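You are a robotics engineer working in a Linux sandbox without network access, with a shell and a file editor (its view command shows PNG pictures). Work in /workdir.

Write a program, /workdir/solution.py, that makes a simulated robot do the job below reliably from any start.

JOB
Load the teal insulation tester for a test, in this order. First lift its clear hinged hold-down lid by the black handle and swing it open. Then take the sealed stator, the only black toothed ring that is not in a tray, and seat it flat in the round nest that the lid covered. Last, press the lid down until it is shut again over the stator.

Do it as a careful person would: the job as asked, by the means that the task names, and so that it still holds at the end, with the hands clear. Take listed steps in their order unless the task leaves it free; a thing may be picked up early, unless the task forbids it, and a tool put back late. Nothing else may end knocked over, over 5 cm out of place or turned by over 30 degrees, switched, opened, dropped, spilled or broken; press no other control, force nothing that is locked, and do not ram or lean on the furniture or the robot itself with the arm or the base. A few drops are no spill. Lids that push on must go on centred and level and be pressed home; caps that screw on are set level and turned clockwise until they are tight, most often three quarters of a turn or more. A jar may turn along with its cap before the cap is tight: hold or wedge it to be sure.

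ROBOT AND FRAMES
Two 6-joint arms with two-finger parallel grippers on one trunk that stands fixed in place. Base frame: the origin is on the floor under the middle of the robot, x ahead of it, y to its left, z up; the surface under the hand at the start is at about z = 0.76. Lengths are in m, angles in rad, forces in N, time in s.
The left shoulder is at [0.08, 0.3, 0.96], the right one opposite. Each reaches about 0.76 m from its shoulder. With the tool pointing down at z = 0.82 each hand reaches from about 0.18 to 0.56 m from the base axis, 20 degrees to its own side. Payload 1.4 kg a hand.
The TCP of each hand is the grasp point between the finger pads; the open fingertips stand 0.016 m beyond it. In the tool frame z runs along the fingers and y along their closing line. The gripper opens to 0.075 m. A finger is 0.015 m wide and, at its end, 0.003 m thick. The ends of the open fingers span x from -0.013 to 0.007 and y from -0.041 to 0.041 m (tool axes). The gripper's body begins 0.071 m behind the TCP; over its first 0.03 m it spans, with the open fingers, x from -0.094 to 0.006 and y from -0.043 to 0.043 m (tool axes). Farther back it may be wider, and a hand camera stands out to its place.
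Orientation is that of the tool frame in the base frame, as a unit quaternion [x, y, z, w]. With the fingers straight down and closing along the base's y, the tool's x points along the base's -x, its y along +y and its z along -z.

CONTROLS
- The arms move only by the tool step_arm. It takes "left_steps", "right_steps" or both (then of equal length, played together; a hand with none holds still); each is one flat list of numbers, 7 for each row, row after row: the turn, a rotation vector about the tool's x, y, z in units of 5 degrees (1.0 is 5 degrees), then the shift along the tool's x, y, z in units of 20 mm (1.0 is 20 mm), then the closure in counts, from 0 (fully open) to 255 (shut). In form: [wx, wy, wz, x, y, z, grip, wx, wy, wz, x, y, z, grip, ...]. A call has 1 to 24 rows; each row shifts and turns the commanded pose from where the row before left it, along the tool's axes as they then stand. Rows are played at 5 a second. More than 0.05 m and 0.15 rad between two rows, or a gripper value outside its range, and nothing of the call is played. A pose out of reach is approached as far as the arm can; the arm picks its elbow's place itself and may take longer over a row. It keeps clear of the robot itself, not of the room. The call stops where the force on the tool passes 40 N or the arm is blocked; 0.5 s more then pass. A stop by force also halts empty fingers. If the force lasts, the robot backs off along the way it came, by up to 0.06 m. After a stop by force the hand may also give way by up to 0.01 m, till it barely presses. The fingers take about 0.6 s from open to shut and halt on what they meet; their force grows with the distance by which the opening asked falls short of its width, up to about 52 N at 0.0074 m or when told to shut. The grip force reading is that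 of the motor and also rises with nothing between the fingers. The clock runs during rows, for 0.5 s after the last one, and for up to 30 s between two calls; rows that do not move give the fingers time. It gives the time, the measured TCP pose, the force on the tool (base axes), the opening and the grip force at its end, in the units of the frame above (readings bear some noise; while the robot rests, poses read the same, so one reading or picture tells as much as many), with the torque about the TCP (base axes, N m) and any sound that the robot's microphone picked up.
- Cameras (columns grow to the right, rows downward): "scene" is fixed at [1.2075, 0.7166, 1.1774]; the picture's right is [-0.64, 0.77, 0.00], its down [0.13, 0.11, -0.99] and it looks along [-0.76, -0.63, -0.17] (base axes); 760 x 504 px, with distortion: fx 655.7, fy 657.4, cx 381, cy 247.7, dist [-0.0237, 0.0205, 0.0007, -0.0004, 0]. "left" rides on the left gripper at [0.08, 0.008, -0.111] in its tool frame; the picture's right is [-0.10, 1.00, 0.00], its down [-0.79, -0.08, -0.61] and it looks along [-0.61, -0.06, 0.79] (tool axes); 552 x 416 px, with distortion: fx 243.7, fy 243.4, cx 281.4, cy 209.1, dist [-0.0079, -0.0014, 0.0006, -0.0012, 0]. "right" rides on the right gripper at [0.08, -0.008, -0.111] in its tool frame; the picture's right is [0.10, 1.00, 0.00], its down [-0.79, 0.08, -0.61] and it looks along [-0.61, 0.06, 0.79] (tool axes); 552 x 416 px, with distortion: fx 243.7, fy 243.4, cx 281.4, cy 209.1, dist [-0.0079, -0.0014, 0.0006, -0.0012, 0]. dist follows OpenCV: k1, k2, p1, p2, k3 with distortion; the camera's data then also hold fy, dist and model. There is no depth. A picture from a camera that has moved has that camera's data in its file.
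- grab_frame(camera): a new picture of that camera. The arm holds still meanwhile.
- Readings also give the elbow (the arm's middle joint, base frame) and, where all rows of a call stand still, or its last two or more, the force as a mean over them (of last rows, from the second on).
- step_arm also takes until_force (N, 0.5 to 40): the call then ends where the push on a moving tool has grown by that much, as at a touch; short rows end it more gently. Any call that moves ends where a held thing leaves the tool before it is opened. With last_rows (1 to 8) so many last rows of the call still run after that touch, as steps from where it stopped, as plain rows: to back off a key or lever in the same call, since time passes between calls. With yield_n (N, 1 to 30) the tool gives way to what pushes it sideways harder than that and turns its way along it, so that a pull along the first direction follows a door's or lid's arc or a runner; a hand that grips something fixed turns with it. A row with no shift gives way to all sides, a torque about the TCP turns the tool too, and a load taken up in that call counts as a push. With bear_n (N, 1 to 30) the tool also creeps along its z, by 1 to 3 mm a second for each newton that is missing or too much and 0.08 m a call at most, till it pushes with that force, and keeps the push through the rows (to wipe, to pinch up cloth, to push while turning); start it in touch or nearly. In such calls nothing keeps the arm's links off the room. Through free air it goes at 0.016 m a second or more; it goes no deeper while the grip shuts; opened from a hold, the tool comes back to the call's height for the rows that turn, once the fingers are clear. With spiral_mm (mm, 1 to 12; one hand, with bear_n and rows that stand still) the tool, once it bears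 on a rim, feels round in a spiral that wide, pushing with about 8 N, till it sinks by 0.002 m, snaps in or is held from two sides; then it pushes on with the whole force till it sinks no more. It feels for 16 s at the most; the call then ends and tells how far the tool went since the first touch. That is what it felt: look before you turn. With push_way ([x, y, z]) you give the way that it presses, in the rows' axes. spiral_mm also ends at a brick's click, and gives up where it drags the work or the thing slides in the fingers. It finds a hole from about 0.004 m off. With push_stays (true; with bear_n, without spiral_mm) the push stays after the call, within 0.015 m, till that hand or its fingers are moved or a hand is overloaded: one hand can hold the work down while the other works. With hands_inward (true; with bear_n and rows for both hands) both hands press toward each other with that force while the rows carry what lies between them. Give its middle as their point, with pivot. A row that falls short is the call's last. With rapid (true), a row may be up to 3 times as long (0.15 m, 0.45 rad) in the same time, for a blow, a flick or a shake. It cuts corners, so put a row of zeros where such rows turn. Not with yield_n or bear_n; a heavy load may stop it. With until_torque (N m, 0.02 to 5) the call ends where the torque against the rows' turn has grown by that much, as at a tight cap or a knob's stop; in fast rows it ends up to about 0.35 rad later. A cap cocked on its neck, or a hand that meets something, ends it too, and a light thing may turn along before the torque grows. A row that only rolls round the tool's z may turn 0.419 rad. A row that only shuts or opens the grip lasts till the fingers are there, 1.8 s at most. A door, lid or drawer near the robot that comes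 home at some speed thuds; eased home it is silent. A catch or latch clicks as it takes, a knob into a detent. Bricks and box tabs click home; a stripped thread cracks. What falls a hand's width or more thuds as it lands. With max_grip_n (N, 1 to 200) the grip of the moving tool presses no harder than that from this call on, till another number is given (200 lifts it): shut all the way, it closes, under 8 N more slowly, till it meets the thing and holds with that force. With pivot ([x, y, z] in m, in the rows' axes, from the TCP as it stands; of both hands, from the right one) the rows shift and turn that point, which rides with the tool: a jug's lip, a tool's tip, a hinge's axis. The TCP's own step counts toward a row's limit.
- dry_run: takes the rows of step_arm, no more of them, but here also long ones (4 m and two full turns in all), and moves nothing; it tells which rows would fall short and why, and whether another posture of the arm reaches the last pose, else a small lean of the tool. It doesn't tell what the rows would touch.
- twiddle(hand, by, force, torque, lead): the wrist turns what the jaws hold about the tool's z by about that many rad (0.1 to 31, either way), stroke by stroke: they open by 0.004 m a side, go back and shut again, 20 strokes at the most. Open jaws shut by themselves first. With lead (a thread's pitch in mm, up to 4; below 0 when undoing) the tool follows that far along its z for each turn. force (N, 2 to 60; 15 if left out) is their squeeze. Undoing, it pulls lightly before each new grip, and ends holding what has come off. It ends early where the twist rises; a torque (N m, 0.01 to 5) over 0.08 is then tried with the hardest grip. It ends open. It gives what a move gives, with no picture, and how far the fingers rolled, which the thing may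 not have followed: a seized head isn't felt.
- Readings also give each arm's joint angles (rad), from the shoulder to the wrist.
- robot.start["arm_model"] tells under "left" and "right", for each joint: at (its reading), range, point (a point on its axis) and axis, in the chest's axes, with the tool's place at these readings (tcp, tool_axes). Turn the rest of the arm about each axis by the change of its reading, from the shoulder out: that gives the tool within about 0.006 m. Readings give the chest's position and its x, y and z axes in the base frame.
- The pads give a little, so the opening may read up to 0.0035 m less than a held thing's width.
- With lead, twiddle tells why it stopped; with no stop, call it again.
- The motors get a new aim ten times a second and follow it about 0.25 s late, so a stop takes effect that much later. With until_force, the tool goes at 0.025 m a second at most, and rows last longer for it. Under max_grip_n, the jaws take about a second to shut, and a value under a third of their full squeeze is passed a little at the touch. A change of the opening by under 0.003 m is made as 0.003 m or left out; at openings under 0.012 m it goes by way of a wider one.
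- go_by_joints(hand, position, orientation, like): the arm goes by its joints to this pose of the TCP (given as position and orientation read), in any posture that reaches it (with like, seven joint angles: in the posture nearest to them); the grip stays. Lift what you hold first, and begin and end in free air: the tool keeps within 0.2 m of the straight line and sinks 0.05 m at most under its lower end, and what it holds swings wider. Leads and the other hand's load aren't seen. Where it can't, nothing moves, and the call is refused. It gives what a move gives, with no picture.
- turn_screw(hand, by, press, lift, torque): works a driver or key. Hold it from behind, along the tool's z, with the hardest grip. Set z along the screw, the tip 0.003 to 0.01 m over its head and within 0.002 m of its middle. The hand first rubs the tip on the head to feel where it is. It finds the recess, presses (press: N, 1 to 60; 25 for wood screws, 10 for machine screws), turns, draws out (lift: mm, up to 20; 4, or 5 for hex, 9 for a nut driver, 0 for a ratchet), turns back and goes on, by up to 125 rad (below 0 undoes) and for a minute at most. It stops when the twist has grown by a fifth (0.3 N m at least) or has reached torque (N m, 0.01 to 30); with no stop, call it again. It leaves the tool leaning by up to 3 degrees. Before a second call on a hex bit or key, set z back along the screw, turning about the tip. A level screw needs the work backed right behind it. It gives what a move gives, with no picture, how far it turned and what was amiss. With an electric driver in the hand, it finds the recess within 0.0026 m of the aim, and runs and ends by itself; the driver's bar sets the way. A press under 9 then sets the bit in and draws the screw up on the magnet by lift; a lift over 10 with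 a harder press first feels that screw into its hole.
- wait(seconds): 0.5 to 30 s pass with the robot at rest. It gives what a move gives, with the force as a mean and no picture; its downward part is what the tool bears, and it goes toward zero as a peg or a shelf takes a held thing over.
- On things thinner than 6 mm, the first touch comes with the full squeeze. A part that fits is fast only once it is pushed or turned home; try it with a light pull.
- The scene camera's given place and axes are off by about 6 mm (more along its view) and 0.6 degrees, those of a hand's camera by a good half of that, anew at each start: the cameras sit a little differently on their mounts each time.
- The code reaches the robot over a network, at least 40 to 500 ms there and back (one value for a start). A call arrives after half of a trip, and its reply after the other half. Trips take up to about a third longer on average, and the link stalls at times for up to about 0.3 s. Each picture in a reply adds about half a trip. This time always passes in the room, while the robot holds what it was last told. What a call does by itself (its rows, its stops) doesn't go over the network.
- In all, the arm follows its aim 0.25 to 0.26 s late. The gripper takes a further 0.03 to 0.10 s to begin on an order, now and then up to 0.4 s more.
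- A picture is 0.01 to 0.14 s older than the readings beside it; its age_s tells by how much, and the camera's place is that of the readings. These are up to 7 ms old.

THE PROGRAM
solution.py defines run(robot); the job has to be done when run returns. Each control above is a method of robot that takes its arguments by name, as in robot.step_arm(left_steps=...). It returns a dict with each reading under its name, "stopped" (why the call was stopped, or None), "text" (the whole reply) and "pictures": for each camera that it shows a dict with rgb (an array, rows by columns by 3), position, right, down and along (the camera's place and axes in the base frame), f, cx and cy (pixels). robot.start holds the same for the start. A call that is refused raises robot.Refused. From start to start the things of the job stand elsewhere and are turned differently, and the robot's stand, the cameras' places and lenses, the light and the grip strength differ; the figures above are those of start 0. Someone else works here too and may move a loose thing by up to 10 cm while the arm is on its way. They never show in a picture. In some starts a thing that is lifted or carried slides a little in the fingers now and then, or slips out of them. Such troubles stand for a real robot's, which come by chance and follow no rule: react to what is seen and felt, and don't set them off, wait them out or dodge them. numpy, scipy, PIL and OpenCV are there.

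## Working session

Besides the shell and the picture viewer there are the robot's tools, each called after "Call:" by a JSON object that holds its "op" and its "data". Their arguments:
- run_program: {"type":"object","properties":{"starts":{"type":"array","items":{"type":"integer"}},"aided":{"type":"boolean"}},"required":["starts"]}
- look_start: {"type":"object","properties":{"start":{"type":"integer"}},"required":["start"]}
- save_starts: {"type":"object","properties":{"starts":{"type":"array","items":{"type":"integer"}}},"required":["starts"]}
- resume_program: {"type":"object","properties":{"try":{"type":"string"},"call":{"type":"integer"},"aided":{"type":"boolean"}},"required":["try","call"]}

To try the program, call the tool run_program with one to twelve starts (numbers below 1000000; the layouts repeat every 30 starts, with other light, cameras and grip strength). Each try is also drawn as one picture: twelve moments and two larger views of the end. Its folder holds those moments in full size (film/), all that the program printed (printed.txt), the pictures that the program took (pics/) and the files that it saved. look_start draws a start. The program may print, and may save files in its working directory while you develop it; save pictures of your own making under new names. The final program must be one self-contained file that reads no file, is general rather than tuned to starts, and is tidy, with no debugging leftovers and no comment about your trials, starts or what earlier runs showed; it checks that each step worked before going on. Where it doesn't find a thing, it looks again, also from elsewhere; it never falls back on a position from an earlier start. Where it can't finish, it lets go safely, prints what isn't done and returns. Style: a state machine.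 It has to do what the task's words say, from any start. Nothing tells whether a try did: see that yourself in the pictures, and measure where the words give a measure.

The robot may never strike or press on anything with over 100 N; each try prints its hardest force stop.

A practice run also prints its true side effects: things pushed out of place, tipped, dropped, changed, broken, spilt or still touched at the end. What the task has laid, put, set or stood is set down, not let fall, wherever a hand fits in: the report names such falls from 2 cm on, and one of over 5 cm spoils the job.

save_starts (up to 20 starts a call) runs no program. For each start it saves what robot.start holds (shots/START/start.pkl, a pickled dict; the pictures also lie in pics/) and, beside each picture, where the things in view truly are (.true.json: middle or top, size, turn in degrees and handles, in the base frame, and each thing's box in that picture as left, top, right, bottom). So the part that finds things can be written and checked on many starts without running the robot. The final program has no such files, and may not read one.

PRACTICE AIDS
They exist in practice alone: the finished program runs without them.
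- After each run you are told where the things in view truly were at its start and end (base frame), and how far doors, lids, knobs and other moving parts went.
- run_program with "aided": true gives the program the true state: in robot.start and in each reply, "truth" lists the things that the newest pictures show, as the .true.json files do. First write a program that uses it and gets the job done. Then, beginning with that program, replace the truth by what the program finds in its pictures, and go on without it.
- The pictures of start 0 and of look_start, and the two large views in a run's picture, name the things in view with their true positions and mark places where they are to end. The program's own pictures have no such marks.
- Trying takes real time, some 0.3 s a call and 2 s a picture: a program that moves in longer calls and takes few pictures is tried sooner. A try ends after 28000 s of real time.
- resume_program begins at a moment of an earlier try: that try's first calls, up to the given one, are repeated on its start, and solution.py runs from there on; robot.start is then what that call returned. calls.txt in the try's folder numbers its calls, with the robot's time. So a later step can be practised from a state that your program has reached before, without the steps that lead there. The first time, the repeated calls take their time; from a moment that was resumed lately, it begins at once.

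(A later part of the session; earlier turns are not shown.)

Call:
{"op": "run_program", "data": {"starts": [210,211,212,213,214,215,216,217,218,219,220,221]}}

```text
start 210: the program ran to its end; ended at 213 s after 155 calls; force stops 0; side effects: none; picture: runs/025_start210/film.png
truly, at the start (base frame, m): tester lid middle [0.542, 0.065, 0.847], turned to -0.0 degrees (shut 0.0, open 95.0); sealed stator middle [0.349, -0.023, 0.773], turned 28.0 degrees; tester nest top [0.545, 0.065, 0.812], turned -90.0 degrees; ink pad middle [0.485, 0.365, 0.768], turned -90.0 degrees; marker pen middle [0.47, 0.235, 0.769], turned -8.0 degrees; pad of batch slips middle [0.325, 0.24, 0.764], turned -86.0 degrees; rubber stamp middle [0.31, 0.39, 0.799], turned -86.0 degrees; rag middle [0.33, -0.422, 0.769], its own corners [[0.25, -0.411, 0.761], [0.256, -0.497, 0.77], [0.418, -0.413, 0.766], [0.397, -0.359, 0.76]], 58% lying open; drip pan middle [0.527, -0.39, 0.768], turned -88.0 degrees; grooved block middle [0.31, -0.458, 0.765], turned -63.0 degrees; nozzle cap middle [0.52, -0.45, 0.784], turned -90.0 degrees; test button middle [0.51, -0.08, 0.814], slid to -0.0 (shut 0.0, open 0.004); contact pad middle [0.545, 0.065, 0.837], slid to -0.0 (shut 0.0, open 0.003); insulation tester cord middle [0.683, 0.27, 0.769]; sealant tube middle [0.378, -0.585, 0.77], turned 122.0 degrees; tester power switch middle [0.558, -0.03, 0.822], turned to -0.0 degrees (shut 0.0, open 50.0)
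truly, at the end (base frame, m): tester lid middle [0.542, 0.065, 0.847], turned to -0.0 degrees (shut 0.0, open 95.0); sealed stator middle [0.545, 0.065, 0.825], turned 84.0 degrees; tester nest top [0.545, 0.065, 0.812], turned -90.0 degrees; rag middle [0.33, -0.422, 0.769], its own corners [[0.25, -0.411, 0.761], [0.256, -0.497, 0.77], [0.418, -0.413, 0.766], [0.397, -0.359, 0.76]], 58% lying open; grooved block middle [0.31, -0.458, 0.765], turned -63.0 degrees; rubber stamp middle [0.31, 0.39, 0.799], turned -86.0 degrees; pad of batch slips middle [0.325, 0.24, 0.764], turned -86.0 degrees; sealant tube middle [0.378, -0.585, 0.77], turned 122.0 degrees; ink pad middle [0.485, 0.365, 0.768], turned -90.0 degrees; nozzle cap middle [0.52, -0.45, 0.784], turned -90.0 degrees; marker pen middle [0.47, 0.235, 0.769], turned -8.0 degrees; drip pan middle [0.527, -0.39, 0.768], turned -88.0 degrees; bare stator middle [0.34, -0.754, 0.802], turned -90.0 degrees; contact pad middle [0.545, 0.065, 0.838], slid to 0.001 (shut 0.0, open 0.003); bare stator middle [0.338, -0.756, 0.774], turned -109.0 degrees; bare stator middle [0.448, -0.756, 0.774], turned -58.0 degrees
truly, parts that move: tester lid turns from 0 (shut) to 95 (open) degrees: -0 at the start, -0 to 95 on the way, -0 at the end; test button slides from 0 (shut) to 4 (open) mm: -0 at the start, -0 to -0 on the way, -0 at the end; contact pad slides from 0 (shut) to 3 (open) mm: -0 at the start, -0 to 1 on the way, 1 at the end; tester power switch turns from 0 (shut) to 50 (open) degrees: -0 at the start, -0 to -0 on the way, -0 at the end; solvent spray trigger turns from 0 (shut) to 20 (open) degrees: -0 at the start, -0 to -0 on the way, -0 at the end
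Done: the stator is seated and the lid is shut.

start 211: the program ran to its end; ended at 179 s after 155 calls; force stops 0; side effects: none; picture: runs/025_start211/film.png
truly, at the start (base frame, m): tester lid middle [0.592, 0.065, 0.847], turned to -0.0 degrees (shut 0.0, open 95.0); sealed stator middle [0.441, -0.191, 0.773], turned 125.0 degrees; tester nest top [0.595, 0.065, 0.812], turned -90.0 degrees; pad of batch slips middle [0.375, 0.24, 0.764], turned -86.0 degrees; rubber stamp middle [0.36, 0.39, 0.799], turned -86.0 degrees; rag middle [0.38, -0.422, 0.769], its own corners [[0.3, -0.411, 0.761], [0.306, -0.497, 0.77], [0.468, -0.413, 0.766], [0.447, -0.359, 0.76]], 58% lying open; marker pen middle [0.52, 0.235, 0.769], turned -8.0 degrees; ink pad middle [0.535, 0.365, 0.768], turned -90.0 degrees; grooved block middle [0.36, -0.458, 0.765], turned -63.0 degrees; drip pan middle [0.577, -0.39, 0.768], turned -88.0 degrees; nozzle cap middle [0.57, -0.45, 0.784], turned -90.0 degrees; test button middle [0.56, -0.08, 0.814], slid to -0.0 (shut 0.0, open 0.004); contact pad middle [0.595, 0.065, 0.837], slid to -0.0 (shut 0.0, open 0.003); sealant tube middle [0.428, -0.585, 0.77], turned 122.0 degrees; tester power switch middle [0.608, -0.03, 0.822], turned to -0.0 degrees (shut 0.0, open 50.0); insulation tester cord middle [0.733, 0.27, 0.769]
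truly, at the end (base frame, m): tester lid middle [0.591, 0.065, 0.847], turned to -0.0 degrees (shut 0.0, open 95.0); sealed stator middle [0.596, 0.066, 0.825], turned 175.0 degrees; tester nest top [0.595, 0.065, 0.812], turned -90.0 degrees; rubber stamp middle [0.36, 0.39, 0.799], turned -86.0 degrees; grooved block middle [0.36, -0.458, 0.765], turned -63.0 degrees; rag middle [0.38, -0.422, 0.769], its own corners [[0.3, -0.411, 0.761], [0.306, -0.497, 0.77], [0.468, -0.413, 0.766], [0.447, -0.359, 0.76]], 58% lying open; pad of batch slips middle [0.375, 0.24, 0.764], turned -86.0 degrees; sealant tube middle [0.428, -0.585, 0.77], turned 122.0 degrees; ink pad middle [0.535, 0.365, 0.768], turned -90.0 degrees; marker pen middle [0.52, 0.235, 0.769], turned -8.0 degrees; nozzle cap middle [0.57, -0.45, 0.784], turned -90.0 degrees; drip pan middle [0.577, -0.39, 0.768], turned -88.0 degrees; bare stator middle [0.39, -0.754, 0.802], turned -90.0 degrees; bare stator middle [0.388, -0.756, 0.774], turned -109.0 degrees; contact pad middle [0.595, 0.065, 0.838], slid to 0.001 (shut 0.0, open 0.003); bare stator middle [0.498, -0.756, 0.774], turned -58.0 degrees
truly, parts that move: tester lid turns from 0 (shut) to 95 (open) degrees: -0 at the start, -0 to 95 on the way, -0 at the end; test button slides from 0 (shut) to 4 (open) mm: -0 at the start, -0 to -0 on the way, -0 at the end; contact pad slides from 0 (shut) to 3 (open) mm: -0 at the start, -0 to 1 on the way, 1 at the end; tester power switch turns from 0 (shut) to 50 (open) degrees: -0 at the start, -0 to -0 on the way, -0 at the end; solvent spray trigger turns from 0 (shut) to 20 (open) degrees: -0 at the start, -0 to -0 on the way, -0 at the end
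Done: the stator is seated and the lid is shut.

start 212: the program ran to its end; ended at 237 s after 232 calls; force stops 0; side effects: none; picture: runs/025_start212/film.png
truly, at the start (base frame, m): tester lid middle [0.592, 0.065, 0.847], turned to -0.0 degrees (shut 0.0, open 95.0); sealed stator middle [0.428, -0.097, 0.773], turned 47.0 degrees; tester nest top [0.595, 0.065, 0.812], turned -90.0 degrees; pad of batch slips middle [0.375, 0.24, 0.764], turned -86.0 degrees; rubber stamp middle [0.36, 0.39, 0.799], turned -86.0 degrees; rag middle [0.38, -0.422, 0.769], its own corners [[0.3, -0.411, 0.761], [0.306, -0.497, 0.77], [0.468, -0.413, 0.766], [0.447, -0.359, 0.76]], 58% lying open; ink pad middle [0.535, 0.365, 0.768], turned -90.0 degrees; marker pen middle [0.52, 0.235, 0.769], turned -8.0 degrees; grooved block middle [0.36, -0.458, 0.765], turned -63.0 degrees; drip pan middle [0.577, -0.39, 0.768], turned -88.0 degrees; nozzle cap middle [0.57, -0.45, 0.784], turned -90.0 degrees; test button middle [0.56, -0.08, 0.814], slid to -0.0 (shut 0.0, open 0.004); sealant tube middle [0.428, -0.585, 0.77], turned 122.0 degrees; contact pad middle [0.595, 0.065, 0.837], slid to -0.0 (shut 0.0, open 0.003); tester power switch middle [0.608, -0.03, 0.822], turned to -0.0 degrees (shut 0.0, open 50.0); insulation tester cord middle [0.733, 0.27, 0.769]
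truly, at the end (base frame, m): tester lid middle [0.592, 0.065, 0.847], turned to -0.0 degrees (shut 0.0, open 95.0); sealed stator middle [0.596, 0.066, 0.825], turned 132.0 degrees; tester nest top [0.595, 0.065, 0.812], turned -90.0 degrees; grooved block middle [0.36, -0.458, 0.765], turned -63.0 degrees; rag middle [0.38, -0.422, 0.769], its own corners [[0.3, -0.411, 0.761], [0.306, -0.497, 0.77], [0.468, -0.413, 0.766], [0.447, -0.359, 0.76]], 58% lying open; pad of batch slips middle [0.375, 0.24, 0.764], turned -86.0 degrees; sealant tube middle [0.428, -0.585, 0.77], turned 122.0 degrees; ink pad middle [0.535, 0.365, 0.768], turned -90.0 degrees; marker pen middle [0.52, 0.235, 0.769], turned -8.0 degrees; nozzle cap middle [0.57, -0.45, 0.784], turned -90.0 degrees; drip pan middle [0.577, -0.39, 0.768], turned -88.0 degrees; bare stator middle [0.39, -0.754, 0.802], turned -90.0 degrees; bare stator middle [0.388, -0.756, 0.774], turned -109.0 degrees; contact pad middle [0.595, 0.065, 0.838], slid to 0.001 (shut 0.0, open 0.003); bare stator middle [0.498, -0.756, 0.774], turned -58.0 degrees; insulation tester plug middle [0.76, 0.383, 0.835], turned 0.0 degrees
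truly, parts that move: tester lid turns from 0 (shut) to 95 (open) degrees: -0 at the start, -0 to 95 on the way, -0 at the end; test button slides from 0 (shut) to 4 (open) mm: -0 at the start, -0 to -0 on the way, -0 at the end; contact pad slides from 0 (shut) to 3 (open) mm: -0 at the start, -0 to 1 on the way, 1 at the end; tester power switch turns from 0 (shut) to 50 (open) degrees: -0 at the start, -0 to -0 on the way, -0 at the end; solvent spray trigger turns from 0 (shut) to 20 (open) degrees: -0 at the start, -0 to -0 on the way, -0 at the end
GRASP_STATOR: the stator isn't where it was seen
SEAT_STATOR: the left arm was stopped: stopped in row 5 (left hand): the held thing left the tool; the commanded pose is now the measured one
GRASP_STATOR: the left arm was stopped: stopped in row 2 (left hand): the held thing left the tool; the commanded pose is now the measured one
Done: the stator is seated and the lid is shut.

start 213: the program ran to its end; ended at 191 s after 157 calls; force stops 0; side effects: none; picture: runs/025_start213/film.png
truly, at the start (base frame, m): tester lid middle [0.542, 0.065, 0.847], turned to -0.0 degrees (shut 0.0, open 95.0); sealed stator middle [0.328, -0.197, 0.773], turned 6.0 degrees; tester nest top [0.545, 0.065, 0.812], turned -90.0 degrees; marker pen middle [0.47, 0.235, 0.769], turned -8.0 degrees; pad of batch slips middle [0.325, 0.24, 0.764], turned -86.0 degrees; ink pad middle [0.485, 0.365, 0.768], turned -90.0 degrees; rubber stamp middle [0.31, 0.39, 0.799], turned -86.0 degrees; rag middle [0.33, -0.422, 0.769], its own corners [[0.25, -0.411, 0.761], [0.256, -0.497, 0.77], [0.418, -0.413, 0.766], [0.397, -0.359, 0.76]], 58% lying open; drip pan middle [0.527, -0.39, 0.768], turned -88.0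 degrees; grooved block middle [0.31, -0.458, 0.765], turned -63.0 degrees; nozzle cap middle [0.52, -0.45, 0.784], turned -90.0 degrees; test button middle [0.51, -0.08, 0.814], slid to -0.0 (shut 0.0, open 0.004); contact pad middle [0.545, 0.065, 0.837], slid to -0.0 (shut 0.0, open 0.003); insulation tester cord middle [0.683, 0.27, 0.769]; sealant tube middle [0.378, -0.585, 0.77], turned 122.0 degrees; tester power switch middle [0.558, -0.03, 0.822], turned to -0.0 degrees (shut 0.0, open 50.0)
truly, at the end (base frame, m): tester lid middle [0.542, 0.065, 0.847], turned to -0.0 degrees (shut 0.0, open 95.0); sealed stator middle [0.546, 0.065, 0.825], turned 38.0 degrees; tester nest top [0.545, 0.065, 0.812], turned -90.0 degrees; rag middle [0.33, -0.422, 0.769], its own corners [[0.25, -0.411, 0.761], [0.256, -0.497, 0.77], [0.418, -0.413, 0.766], [0.397, -0.359, 0.76]], 58% lying open; rubber stamp middle [0.31, 0.39, 0.799], turned -86.0 degrees; grooved block middle [0.31, -0.458, 0.765], turned -63.0 degrees; pad of batch slips middle [0.325, 0.24, 0.764], turned -86.0 degrees; ink pad middle [0.485, 0.365, 0.768], turned -90.0 degrees; sealant tube middle [0.378, -0.585, 0.77], turned 122.0 degrees; marker pen middle [0.47, 0.235, 0.769], turned -8.0 degrees; nozzle cap middle [0.52, -0.45, 0.784], turned -90.0 degrees; drip pan middle [0.527, -0.39, 0.768], turned -88.0 degrees; bare stator middle [0.34, -0.754, 0.802], turned -90.0 degrees; contact pad middle [0.545, 0.065, 0.838], slid to 0.001 (shut 0.0, open 0.003); bare stator middle [0.338, -0.756, 0.774], turned -109.0 degrees; bare stator middle [0.448, -0.756, 0.774], turned -58.0 degrees
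truly, parts that move: tester lid turns from 0 (shut) to 95 (open) degrees: -0 at the start, -0 to 95 on the way, -0 at the end; test button slides from 0 (shut) to 4 (open) mm: -0 at the start, -0 to -0 on the way, -0 at the end; contact pad slides from 0 (shut) to 3 (open) mm: -0 at the start, -0 to 1 on the way, 1 at the end; tester power switch turns from 0 (shut) to 50 (open) degrees: -0 at the start, -0 to -0 on the way, -0 at the end; solvent spray trigger turns from 0 (shut) to 20 (open) degrees: -0 at the start, -0 to -0 on the way, -0 at the end
Done: the stator is seated and the lid is shut.

start 214: the program ran to its end; ended at 189 s after 164 calls; force stops 0; side effects: none; picture: runs/025_start214/film.png
truly, at the start (base frame, m): tester lid middle [0.492, 0.065, 0.847], turned to -0.0 degrees (shut 0.0, open 95.0); sealed stator middle [0.249, -0.019, 0.773], turned 23.0 degrees; tester nest top [0.495, 0.065, 0.812], turned -90.0 degrees; marker pen middle [0.42, 0.235, 0.769], turned -8.0 degrees; ink pad middle [0.435, 0.365, 0.768], turned -90.0 degrees; drip pan middle [0.477, -0.39, 0.768], turned -88.0 degrees; pad of batch slips middle [0.275, 0.24, 0.764], turned -86.0 degrees; rubber stamp middle [0.26, 0.39, 0.799], turned -86.0 degrees; nozzle cap middle [0.47, -0.45, 0.784], turned -90.0 degrees; rag middle [0.28, -0.422, 0.769], its own corners [[0.2, -0.411, 0.761], [0.206, -0.497, 0.77], [0.368, -0.413, 0.766], [0.347, -0.359, 0.76]], 58% lying open; test button middle [0.46, -0.08, 0.814], slid to -0.0 (shut 0.0, open 0.004); contact pad middle [0.495, 0.065, 0.837], slid to -0.0 (shut 0.0, open 0.003); insulation tester cord middle [0.633, 0.27, 0.769]; parts brush middle [0.67, -0.35, 0.777], turned -82.0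 degrees; tester power switch middle [0.508, -0.03, 0.822], turned to -0.0 degrees (shut 0.0, open 50.0); sealant tube middle [0.328, -0.585, 0.77], turned 122.0 degrees
truly, at the end (base frame, m): tester lid middle [0.492, 0.065, 0.847], turned to -0.0 degrees (shut 0.0, open 95.0); sealed stator middle [0.496, 0.065, 0.825], turned 46.0 degrees; tester nest top [0.495, 0.065, 0.812], turned -90.0 degrees; rag middle [0.28, -0.422, 0.769], its own corners [[0.2, -0.411, 0.761], [0.206, -0.497, 0.77], [0.368, -0.413, 0.766], [0.347, -0.359, 0.76]], 58% lying open; nozzle cap middle [0.47, -0.45, 0.784], turned -90.0 degrees; ink pad middle [0.435, 0.365, 0.768], turned -90.0 degrees; rubber stamp middle [0.26, 0.39, 0.799], turned -86.0 degrees; marker pen middle [0.42, 0.235, 0.769], turned -8.0 degrees; pad of batch slips middle [0.275, 0.24, 0.764], turned -86.0 degrees; sealant tube middle [0.328, -0.585, 0.77], turned 122.0 degrees; drip pan middle [0.477, -0.39, 0.768], turned -88.0 degrees; contact pad middle [0.495, 0.065, 0.838], slid to 0.001 (shut 0.0, open 0.003); insulation tester plug middle [0.66, 0.383, 0.835], turned 0.0 degrees; insulation tester cord middle [0.633, 0.27, 0.769]; bare stator middle [0.29, -0.754, 0.802], turned -90.0 degrees; bare stator middle [0.398, -0.756, 0.774], turned -58.0 degrees
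truly, parts that move: tester lid turns from 0 (shut) to 95 (open) degrees: -0 at the start, -0 to 95 on the way, -0 at the end; test button slides from 0 (shut) to 4 (open) mm: -0 at the start, -0 to -0 on the way, -0 at the end; contact pad slides from 0 (shut) to 3 (open) mm: -0 at the start, -0 to 1 on the way, 1 at the end; tester power switch turns from 0 (shut) to 50 (open) degrees: -0 at the start, -0 to -0 on the way, -0 at the end; solvent spray trigger turns from 0 (shut) to 20 (open) degrees: -0 at the start, -0 to -0 on the way, -0 at the end
GRASP_STATOR: the stator isn't where it was seen
Done: the stator is seated and the lid is shut.

start 215: the program ran to its end; ended at 189 s after 159 calls; force stops 0; side effects: none; picture: runs/025_start215/film.png
truly, at the start (base frame, m): tester lid middle [0.542, 0.065, 0.847], turned to -0.0 degrees (shut 0.0, open 95.0); sealed stator middle [0.391, -0.012, 0.773], turned 108.0 degrees; tester nest top [0.545, 0.065, 0.812], turned -90.0 degrees; ink pad middle [0.485, 0.365, 0.768], turned -90.0 degrees; marker pen middle [0.47, 0.235, 0.769], turned -8.0 degrees; pad of batch slips middle [0.325, 0.24, 0.764], turned -86.0 degrees; rubber stamp middle [0.31, 0.39, 0.799], turned -86.0 degrees; rag middle [0.33, -0.422, 0.769], its own corners [[0.25, -0.411, 0.761], [0.256, -0.497, 0.77], [0.418, -0.413, 0.766], [0.397, -0.359, 0.76]], 58% lying open; drip pan middle [0.527, -0.39, 0.768], turned -88.0 degrees; grooved block middle [0.31, -0.458, 0.765], turned -63.0 degrees; nozzle cap middle [0.52, -0.45, 0.784], turned -90.0 degrees; test button middle [0.51, -0.08, 0.814], slid to -0.0 (shut 0.0, open 0.004); contact pad middle [0.545, 0.065, 0.837], slid to -0.0 (shut 0.0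, open 0.003); insulation tester cord middle [0.683, 0.27, 0.769]; sealant tube middle [0.378, -0.585, 0.77], turned 122.0 degrees; tester power switch middle [0.558, -0.03, 0.822], turned to -0.0 degrees (shut 0.0, open 50.0)
truly, at the end (base frame, m): tester lid middle [0.542, 0.065, 0.847], turned to -0.0 degrees (shut 0.0, open 95.0); sealed stator middle [0.544, 0.065, 0.825], turned 132.0 degrees; tester nest top [0.545, 0.065, 0.812], turned -90.0 degrees; rag middle [0.33, -0.422, 0.769], its own corners [[0.25, -0.411, 0.761], [0.256, -0.497, 0.77], [0.418, -0.413, 0.766], [0.397, -0.359, 0.76]], 58% lying open; rubber stamp middle [0.31, 0.39, 0.799], turned -86.0 degrees; grooved block middle [0.31, -0.458, 0.765], turned -63.0 degrees; pad of batch slips middle [0.325, 0.24, 0.764], turned -86.0 degrees; ink pad middle [0.485, 0.365, 0.768], turned -90.0 degrees; sealant tube middle [0.378, -0.585, 0.77], turned 122.0 degrees; marker pen middle [0.47, 0.235, 0.769], turned -8.0 degrees; nozzle cap middle [0.52, -0.45, 0.784], turned -90.0 degrees; drip pan middle [0.527, -0.39, 0.768], turned -88.0 degrees; bare stator middle [0.34, -0.754, 0.802], turned -90.0 degrees; contact pad middle [0.545, 0.065, 0.838], slid to 0.001 (shut 0.0, open 0.003); bare stator middle [0.338, -0.756, 0.774], turned -109.0 degrees; bare stator middle [0.448, -0.756, 0.774], turned -58.0 degrees
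truly, parts that move: tester lid turns from 0 (shut) to 95 (open) degrees: -0 at the start, -0 to 95 on the way, -0 at the end; test button slides from 0 (shut) to 4 (open) mm: -0 at the start, -0 to -0 on the way, -0 at the end; contact pad slides from 0 (shut) to 3 (open) mm: -0 at the start, -0 to 1 on the way, 1 at the end; tester power switch turns from 0 (shut) to 50 (open) degrees: -0 at the start, -0 to -0 on the way, -0 at the end; solvent spray trigger turns from 0 (shut) to 20 (open) degrees: -0 at the start, -0 to -0 on the way, -0 at the end
Done: the stator is seated and the lid is shut.

start 216: the program ran to its end; ended at 169 s after 151 calls; force stops 0; side effects: none; picture: runs/025_start216/film.png
truly, at the start (base frame, m): tester lid middle [0.542, 0.115, 0.847], turned to -0.0 degrees (shut 0.0, open 95.0); sealed stator middle [0.363, 0.035, 0.773], turned -169.0 degrees; tester nest top [0.545, 0.115, 0.812], turned -90.0 degrees; marker pen middle [0.47, 0.285, 0.769], turned -8.0 degrees; pad of batch slips middle [0.325, 0.29, 0.764], turned -86.0 degrees; rag middle [0.33, -0.372, 0.769], its own corners [[0.25, -0.361, 0.761], [0.256, -0.447, 0.77], [0.418, -0.363, 0.766], [0.397, -0.309, 0.76]], 58% lying open; ink pad middle [0.485, 0.415, 0.768], turned -90.0 degrees; grooved block middle [0.31, -0.408, 0.765], turned -63.0 degrees; drip pan middle [0.527, -0.34, 0.768], turned -88.0 degrees; nozzle cap middle [0.52, -0.4, 0.784], turned -90.0 degrees; rubber stamp middle [0.31, 0.44, 0.799], turned -86.0 degrees; contact pad middle [0.545, 0.115, 0.837], slid to -0.0 (shut 0.0, open 0.003); sealant tube middle [0.378, -0.535, 0.77], turned 122.0 degrees; test button middle [0.51, -0.03, 0.814], slid to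 -0.0 (shut 0.0, open 0.004); insulation tester cord middle [0.683, 0.32, 0.769]; insulation tester middle [0.58, 0.06, 0.827], turned -90.0 degrees
truly, at the end (base frame, m): tester lid middle [0.542, 0.115, 0.847], turned to -0.0 degrees (shut 0.0, open 95.0); sealed stator middle [0.546, 0.116, 0.825], turned -138.0 degrees; tester nest top [0.545, 0.115, 0.812], turned -90.0 degrees; sealant tube middle [0.378, -0.535, 0.77], turned 122.0 degrees; rag middle [0.33, -0.372, 0.769], its own corners [[0.25, -0.361, 0.761], [0.256, -0.447, 0.77], [0.418, -0.363, 0.766], [0.397, -0.309, 0.76]], 58% lying open; pad of batch slips middle [0.325, 0.29, 0.764], turned -86.0 degrees; rubber stamp middle [0.31, 0.44, 0.799], turned -86.0 degrees; marker pen middle [0.47, 0.285, 0.769], turned -8.0 degrees; ink pad middle [0.485, 0.415, 0.768], turned -90.0 degrees; nozzle cap middle [0.52, -0.4, 0.784], turned -90.0 degrees; bare stator middle [0.34, -0.704, 0.802], turned -90.0 degrees; drip pan middle [0.527, -0.34, 0.768], turned -88.0 degrees; bare stator middle [0.338, -0.706, 0.774], turned -109.0 degrees; contact pad middle [0.545, 0.115, 0.838], slid to 0.001 (shut 0.0, open 0.003); bare stator middle [0.448, -0.706, 0.774], turned -58.0 degrees; bare stator middle [0.56, -0.705, 0.802], turned 160.0 degrees
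truly, parts that move: tester lid turns from 0 (shut) to 95 (open) degrees: -0 at the start, -0 to 95 on the way, -0 at the end; contact pad slides from 0 (shut) to 3 (open) mm: -0 at the start, -0 to 1 on the way, 1 at the end; test button slides from 0 (shut) to 4 (open) mm: -0 at the start, -0 to -0 on the way, -0 at the end; tester power switch turns from 0 (shut) to 50 (open) degrees: -0 at the start, -0 to -0 on the way, -0 at the end; solvent spray trigger turns from 0 (shut) to 20 (open) degrees: -0 at the start, -0 to -0 on the way, -0 at the end
Done: the stator is seated and the lid is shut.

start 217: the program ran to its end; ended at 233 s after 150 calls; force stops 0; side effects: none; picture: runs/025_start217/film.png
truly, at the start (base frame, m): tester lid middle [0.592, 0.065, 0.847], turned to -0.0 degrees (shut 0.0, open 95.0); sealed stator middle [0.422, -0.149, 0.773], turned -164.0 degrees; tester nest top [0.595, 0.065, 0.812], turned -90.0 degrees; rubber stamp middle [0.36, 0.39, 0.799], turned -86.0 degrees; pad of batch slips middle [0.375, 0.24, 0.764], turned -86.0 degrees; rag middle [0.38, -0.422, 0.769], its own corners [[0.3, -0.411, 0.761], [0.306, -0.497, 0.77], [0.468, -0.413, 0.766], [0.447, -0.359, 0.76]], 58% lying open; ink pad middle [0.535, 0.365, 0.768], turned -90.0 degrees; marker pen middle [0.52, 0.235, 0.769], turned -8.0 degrees; grooved block middle [0.36, -0.458, 0.765], turned -63.0 degrees; drip pan middle [0.577, -0.39, 0.768], turned -88.0 degrees; nozzle cap middle [0.57, -0.45, 0.784], turned -90.0 degrees; test button middle [0.56, -0.08, 0.814], slid to -0.0 (shut 0.0, open 0.004); sealant tube middle [0.428, -0.585, 0.77], turned 122.0 degrees; contact pad middle [0.595, 0.065, 0.837], slid to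 -0.0 (shut 0.0, open 0.003); tester power switch middle [0.608, -0.03, 0.822], turned to -0.0 degrees (shut 0.0, open 50.0); insulation tester cord middle [0.733, 0.27, 0.769]
truly, at the end (base frame, m): tester lid middle [0.592, 0.065, 0.847], turned to -0.0 degrees (shut 0.0, open 95.0); sealed stator middle [0.595, 0.064, 0.825], turned -141.0 degrees; tester nest top [0.595, 0.065, 0.812], turned -90.0 degrees; rubber stamp middle [0.36, 0.39, 0.799], turned -86.0 degrees; rag middle [0.38, -0.422, 0.769], its own corners [[0.3, -0.411, 0.761], [0.306, -0.497, 0.77], [0.468, -0.413, 0.766], [0.447, -0.359, 0.76]], 58% lying open; grooved block middle [0.36, -0.458, 0.765], turned -63.0 degrees; pad of batch slips middle [0.375, 0.24, 0.764], turned -86.0 degrees; sealant tube middle [0.428, -0.585, 0.77], turned 122.0 degrees; ink pad middle [0.535, 0.365, 0.768], turned -90.0 degrees; marker pen middle [0.52, 0.235, 0.769], turned -8.0 degrees; nozzle cap middle [0.57, -0.45, 0.784], turned -90.0 degrees; drip pan middle [0.577, -0.39, 0.768], turned -88.0 degrees; bare stator middle [0.39, -0.754, 0.802], turned -90.0 degrees; bare stator middle [0.388, -0.756, 0.774], turned -109.0 degrees; contact pad middle [0.595, 0.065, 0.838], slid to 0.001 (shut 0.0, open 0.003); bare stator middle [0.498, -0.756, 0.774], turned -58.0 degrees
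truly, parts that move: tester lid turns from 0 (shut) to 95 (open) degrees: -0 at the start, -0 to 95 on the way, -0 at the end; test button slides from 0 (shut) to 4 (open) mm: -0 at the start, -0 to -0 on the way, -0 at the end; contact pad slides from 0 (shut) to 3 (open) mm: -0 at the start, -0 to 1 on the way, 1 at the end; tester power switch turns from 0 (shut) to 50 (open) degrees: -0 at the start, -0 to -0 on the way, -0 at the end
Done: the stator is seated and the lid is shut.

start 218: the program ran to its end; ended at 192 s after 155 calls; force stops 0; side effects: none; picture: runs/025_start218/film.png
truly, at the start (base frame, m): tester lid middle [0.492, 0.015, 0.847], turned to -0.0 degrees (shut 0.0, open 95.0); sealed stator middle [0.254, -0.23, 0.773], turned 56.0 degrees; tester nest top [0.495, 0.015, 0.812], turned -90.0 degrees; ink pad middle [0.435, 0.315, 0.768], turned -90.0 degrees; marker pen middle [0.42, 0.185, 0.769], turned -8.0 degrees; rubber stamp middle [0.26, 0.34, 0.799], turned -86.0 degrees; test button middle [0.46, -0.13, 0.814], slid to -0.0 (shut 0.0, open 0.004); drip pan middle [0.477, -0.44, 0.768], turned -88.0 degrees; pad of batch slips middle [0.275, 0.19, 0.764], turned -86.0 degrees; nozzle cap middle [0.47, -0.5, 0.784], turned -90.0 degrees; rag middle [0.28, -0.472, 0.769], its own corners [[0.2, -0.461, 0.761], [0.206, -0.547, 0.77], [0.368, -0.463, 0.766], [0.347, -0.409, 0.76]], 58% lying open; tester power switch middle [0.508, -0.08, 0.822], turned to -0.0 degrees (shut 0.0, open 50.0); insulation tester plug middle [0.66, 0.333, 0.835], turned 0.0 degrees; insulation tester cord middle [0.633, 0.22, 0.769]; contact pad middle [0.495, 0.015, 0.837], slid to -0.0 (shut 0.0, open 0.003); parts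 brush middle [0.67, -0.4, 0.777], turned -82.0 degrees
truly, at the end (base frame, m): tester lid middle [0.492, 0.015, 0.847], turned to -0.0 degrees (shut 0.0, open 95.0); sealed stator middle [0.496, 0.015, 0.825], turned 130.0 degrees; tester nest top [0.495, 0.015, 0.812], turned -90.0 degrees; rag middle [0.28, -0.472, 0.769], its own corners [[0.2, -0.461, 0.761], [0.206, -0.547, 0.77], [0.368, -0.463, 0.766], [0.347, -0.409, 0.76]], 58% lying open; rubber stamp middle [0.26, 0.34, 0.799], turned -86.0 degrees; ink pad middle [0.435, 0.315, 0.768], turned -90.0 degrees; nozzle cap middle [0.47, -0.5, 0.784], turned -90.0 degrees; drip pan middle [0.477, -0.44, 0.768], turned -88.0 degrees; marker pen middle [0.42, 0.185, 0.769], turned -8.0 degrees; pad of batch slips middle [0.275, 0.19, 0.764], turned -86.0 degrees; sealant tube middle [0.328, -0.635, 0.77], turned 122.0 degrees; insulation tester plug middle [0.66, 0.333, 0.835], turned 0.0 degrees; contact pad middle [0.495, 0.015, 0.838], slid to 0.001 (shut 0.0, open 0.003); insulation tester cord middle [0.633, 0.22, 0.769]; parts brush middle [0.67, -0.4, 0.777], turned -82.0 degrees; test button middle [0.46, -0.13, 0.814], slid to -0.0 (shut 0.0, open 0.004)
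truly, parts that move: tester lid turns from 0 (shut) to 95 (open) degrees: -0 at the start, -0 to 95 on the way, -0 at the end; test button slides from 0 (shut) to 4 (open) mm: -0 at the start, -0 to -0 on the way, -0 at the end; tester power switch turns from 0 (shut) to 50 (open) degrees: -0 at the start, -0 to -0 on the way, -0 at the end; contact pad slides from 0 (shut) to 3 (open) mm: -0 at the start, -0 to 1 on the way, 1 at the end; solvent spray trigger turns from 0 (shut) to 20 (open) degrees: -0 at the start, -0 to -0 on the way, -0 at the end
Done: the stator is seated and the lid is shut.

start 219: the program ran to its end; ended at 167 s after 150 calls; force stops 0; side effects: none; picture: runs/025_start219/film.png
truly, at the start (base frame, m): tester lid middle [0.542, 0.115, 0.847], turned to -0.0 degrees (shut 0.0, open 95.0); sealed stator middle [0.357, 0.061, 0.773], turned 170.0 degrees; tester nest top [0.545, 0.115, 0.812], turned -90.0 degrees; marker pen middle [0.47, 0.285, 0.769], turned -8.0 degrees; pad of batch slips middle [0.325, 0.29, 0.764], turned -86.0 degrees; rag middle [0.33, -0.372, 0.769], its own corners [[0.25, -0.361, 0.761], [0.256, -0.447, 0.77], [0.418, -0.363, 0.766], [0.397, -0.309, 0.76]], 58% lying open; ink pad middle [0.485, 0.415, 0.768], turned -90.0 degrees; grooved block middle [0.31, -0.408, 0.765], turned -63.0 degrees; drip pan middle [0.527, -0.34, 0.768], turned -88.0 degrees; rubber stamp middle [0.31, 0.44, 0.799], turned -86.0 degrees; nozzle cap middle [0.52, -0.4, 0.784], turned -90.0 degrees; contact pad middle [0.545, 0.115, 0.837], slid to -0.0 (shut 0.0, open 0.003); sealant tube middle [0.378, -0.535, 0.77], turned 122.0 degrees; test button middle [0.51, -0.03, 0.814], slid to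 -0.0 (shut 0.0, open 0.004); insulation tester cord middle [0.683, 0.32, 0.769]; insulation tester middle [0.58, 0.06, 0.827], turned -90.0 degrees
truly, at the end (base frame, m): tester lid middle [0.542, 0.115, 0.847], turned to -0.0 degrees (shut 0.0, open 95.0); sealed stator middle [0.546, 0.116, 0.825], turned -137.0 degrees; tester nest top [0.545, 0.115, 0.812], turned -90.0 degrees; pad of batch slips middle [0.325, 0.29, 0.764], turned -86.0 degrees; sealant tube middle [0.378, -0.535, 0.77], turned 122.0 degrees; rag middle [0.33, -0.372, 0.769], its own corners [[0.25, -0.361, 0.761], [0.256, -0.447, 0.77], [0.418, -0.363, 0.766], [0.397, -0.309, 0.76]], 58% lying open; rubber stamp middle [0.31, 0.44, 0.799], turned -86.0 degrees; marker pen middle [0.47, 0.285, 0.769], turned -8.0 degrees; ink pad middle [0.485, 0.415, 0.768], turned -90.0 degrees; nozzle cap middle [0.52, -0.4, 0.784], turned -90.0 degrees; bare stator middle [0.34, -0.704, 0.802], turned -90.0 degrees; contact pad middle [0.545, 0.115, 0.838], slid to 0.001 (shut 0.0, open 0.003); drip pan middle [0.527, -0.34, 0.768], turned -88.0 degrees; bare stator middle [0.338, -0.706, 0.774], turned -109.0 degrees; bare stator middle [0.448, -0.706, 0.774], turned -58.0 degrees; bare stator middle [0.56, -0.705, 0.802], turned 160.0 degrees
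truly, parts that move: tester lid turns from 0 (shut) to 95 (open) degrees: -0 at the start, -0 to 95 on the way, -0 at the end; contact pad slides from 0 (shut) to 3 (open) mm: -0 at the start, -0 to 1 on the way, 1 at the end; test button slides from 0 (shut) to 4 (open) mm: -0 at the start, -0 to -0 on the way, -0 at the end; tester power switch turns from 0 (shut) to 50 (open) degrees: -0 at the start, -0 to -0 on the way, -0 at the end; solvent spray trigger turns from 0 (shut) to 20 (open) degrees: -0 at the start, -0 to -0 on the way, -0 at the end
Done: the stator is seated and the lid is shut.

start 220: the program ran to its end; ended at 182 s after 149 calls; force stops 0; side effects: none; picture: runs/025_start220/film.png
truly, at the start (base frame, m): tester lid middle [0.492, 0.015, 0.847], turned to -0.0 degrees (shut 0.0, open 95.0); sealed stator middle [0.24, -0.169, 0.773], turned -38.0 degrees; tester nest top [0.495, 0.015, 0.812], turned -90.0 degrees; ink pad middle [0.435, 0.315, 0.768], turned -90.0 degrees; marker pen middle [0.42, 0.185, 0.769], turned -8.0 degrees; rubber stamp middle [0.26, 0.34, 0.799], turned -86.0 degrees; test button middle [0.46, -0.13, 0.814], slid to -0.0 (shut 0.0, open 0.004); drip pan middle [0.477, -0.44, 0.768], turned -88.0 degrees; pad of batch slips middle [0.275, 0.19, 0.764], turned -86.0 degrees; nozzle cap middle [0.47, -0.5, 0.784], turned -90.0 degrees; rag middle [0.28, -0.472, 0.769], its own corners [[0.2, -0.461, 0.761], [0.206, -0.547, 0.77], [0.368, -0.463, 0.766], [0.347, -0.409, 0.76]], 58% lying open; tester power switch middle [0.508, -0.08, 0.822], turned to -0.0 degrees (shut 0.0, open 50.0); insulation tester cord middle [0.633, 0.22, 0.769]; contact pad middle [0.495, 0.015,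 0.837], slid to -0.0 (shut 0.0, open 0.003); solvent spray middle [0.705, -0.265, 0.895], turned -82.0 degrees; insulation tester middle [0.53, -0.04, 0.827], turned -90.0 degrees
truly, at the end (base frame, m): tester lid middle [0.492, 0.015, 0.847], turned to -0.0 degrees (shut 0.0, open 95.0); sealed stator middle [0.496, 0.015, 0.825], turned 40.0 degrees; tester nest top [0.495, 0.015, 0.812], turned -90.0 degrees; rag middle [0.28, -0.472, 0.769], its own corners [[0.2, -0.461, 0.761], [0.206, -0.547, 0.77], [0.368, -0.463, 0.766], [0.347, -0.409, 0.76]], 58% lying open; rubber stamp middle [0.26, 0.34, 0.799], turned -86.0 degrees; ink pad middle [0.435, 0.315, 0.768], turned -90.0 degrees; nozzle cap middle [0.47, -0.5, 0.784], turned -90.0 degrees; drip pan middle [0.477, -0.44, 0.768], turned -88.0 degrees; marker pen middle [0.42, 0.185, 0.769], turned -8.0 degrees; pad of batch slips middle [0.275, 0.19, 0.764], turned -86.0 degrees; sealant tube middle [0.328, -0.635, 0.77], turned 122.0 degrees; insulation tester plug middle [0.66, 0.333, 0.835], turned 0.0 degrees; insulation tester cord middle [0.633, 0.22, 0.769]; contact pad middle [0.495, 0.015, 0.838], slid to 0.001 (shut 0.0, open 0.003); test button middle [0.46, -0.13, 0.814], slid to -0.0 (shut 0.0, open 0.004); parts brush middle [0.67, -0.4, 0.777], turned -82.0 degrees
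truly, parts that move: tester lid turns from 0 (shut) to 95 (open) degrees: -0 at the start, -0 to 95 on the way, -0 at the end; test button slides from 0 (shut) to 4 (open) mm: -0 at the start, -0 to -0 on the way, -0 at the end; tester power switch turns from 0 (shut) to 50 (open) degrees: -0 at the start, -0 to -0 on the way, -0 at the end; contact pad slides from 0 (shut) to 3 (open) mm: -0 at the start, -0 to 1 on the way, 1 at the end; solvent spray trigger turns from 0 (shut) to 20 (open) degrees: -0 at the start, -0 to -0 on the way, -0 at the end
Done: the stator is seated and the lid is shut.

start 221: the program ran to its end; ended at 186 s after 166 calls; force stops 0; side effects: none; picture: runs/025_start221/film.png
truly, at the start (base frame, m): tester lid middle [0.542, 0.065, 0.847], turned to -0.0 degrees (shut 0.0, open 95.0); sealed stator middle [0.314, -0.145, 0.773], turned 14.0 degrees; tester nest top [0.545, 0.065, 0.812], turned -90.0 degrees; marker pen middle [0.47, 0.235, 0.769], turned -8.0 degrees; ink pad middle [0.485, 0.365, 0.768], turned -90.0 degrees; pad of batch slips middle [0.325, 0.24, 0.764], turned -86.0 degrees; rubber stamp middle [0.31, 0.39, 0.799], turned -86.0 degrees; rag middle [0.33, -0.422, 0.769], its own corners [[0.25, -0.411, 0.761], [0.256, -0.497, 0.77], [0.418, -0.413, 0.766], [0.397, -0.359, 0.76]], 58% lying open; drip pan middle [0.527, -0.39, 0.768], turned -88.0 degrees; grooved block middle [0.31, -0.458, 0.765], turned -63.0 degrees; nozzle cap middle [0.52, -0.45, 0.784], turned -90.0 degrees; test button middle [0.51, -0.08, 0.814], slid to -0.0 (shut 0.0, open 0.004); contact pad middle [0.545, 0.065, 0.837], slid to -0.0 (shut 0.0, open 0.003); insulation tester cord middle [0.683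, 0.27, 0.769]; sealant tube middle [0.378, -0.585, 0.77], turned 122.0 degrees; tester power switch middle [0.558, -0.03, 0.822], turned to -0.0 degrees (shut 0.0, open 50.0)
truly, at the end (base frame, m): tester lid middle [0.542, 0.065, 0.847], turned to -0.0 degrees (shut 0.0, open 95.0); sealed stator middle [0.545, 0.065, 0.825], turned 39.0 degrees; tester nest top [0.545, 0.065, 0.812], turned -90.0 degrees; rag middle [0.33, -0.422, 0.769], its own corners [[0.25, -0.411, 0.761], [0.256, -0.497, 0.77], [0.418, -0.413, 0.766], [0.397, -0.359, 0.76]], 58% lying open; grooved block middle [0.31, -0.458, 0.765], turned -63.0 degrees; rubber stamp middle [0.31, 0.39, 0.799], turned -86.0 degrees; pad of batch slips middle [0.325, 0.24, 0.764], turned -86.0 degrees; sealant tube middle [0.378, -0.585, 0.77], turned 122.0 degrees; ink pad middle [0.485, 0.365, 0.768], turned -90.0 degrees; nozzle cap middle [0.52, -0.45, 0.784], turned -90.0 degrees; marker pen middle [0.47, 0.235, 0.769], turned -8.0 degrees; drip pan middle [0.527, -0.39, 0.768], turned -88.0 degrees; bare stator middle [0.34, -0.754, 0.802], turned -90.0 degrees; contact pad middle [0.545, 0.065, 0.838], slid to 0.001 (shut 0.0, open 0.003); bare stator middle [0.338, -0.756, 0.774], turned -109.0 degrees; bare stator middle [0.448, -0.756, 0.774], turned -58.0 degrees
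truly, parts that move: tester lid turns from 0 (shut) to 95 (open) degrees: -0 at the start, -0 to 95 on the way, -0 at the end; test button slides from 0 (shut) to 4 (open) mm: -0 at the start, -0 to -0 on the way, -0 at the end; contact pad slides from 0 (shut) to 3 (open) mm: -0 at the start, -0 to 1 on the way, 1 at the end; tester power switch turns from 0 (shut) to 50 (open) degrees: -0 at the start, -0 to -0 on the way, -0 at the end; solvent spray trigger turns from 0 (shut) to 20 (open) degrees: -0 at the start, -0 to -0 on the way, -0 at the end
GRASP_STATOR: the stator isn't where it was seen
Done: the stator is seated and the lid is shut.
```

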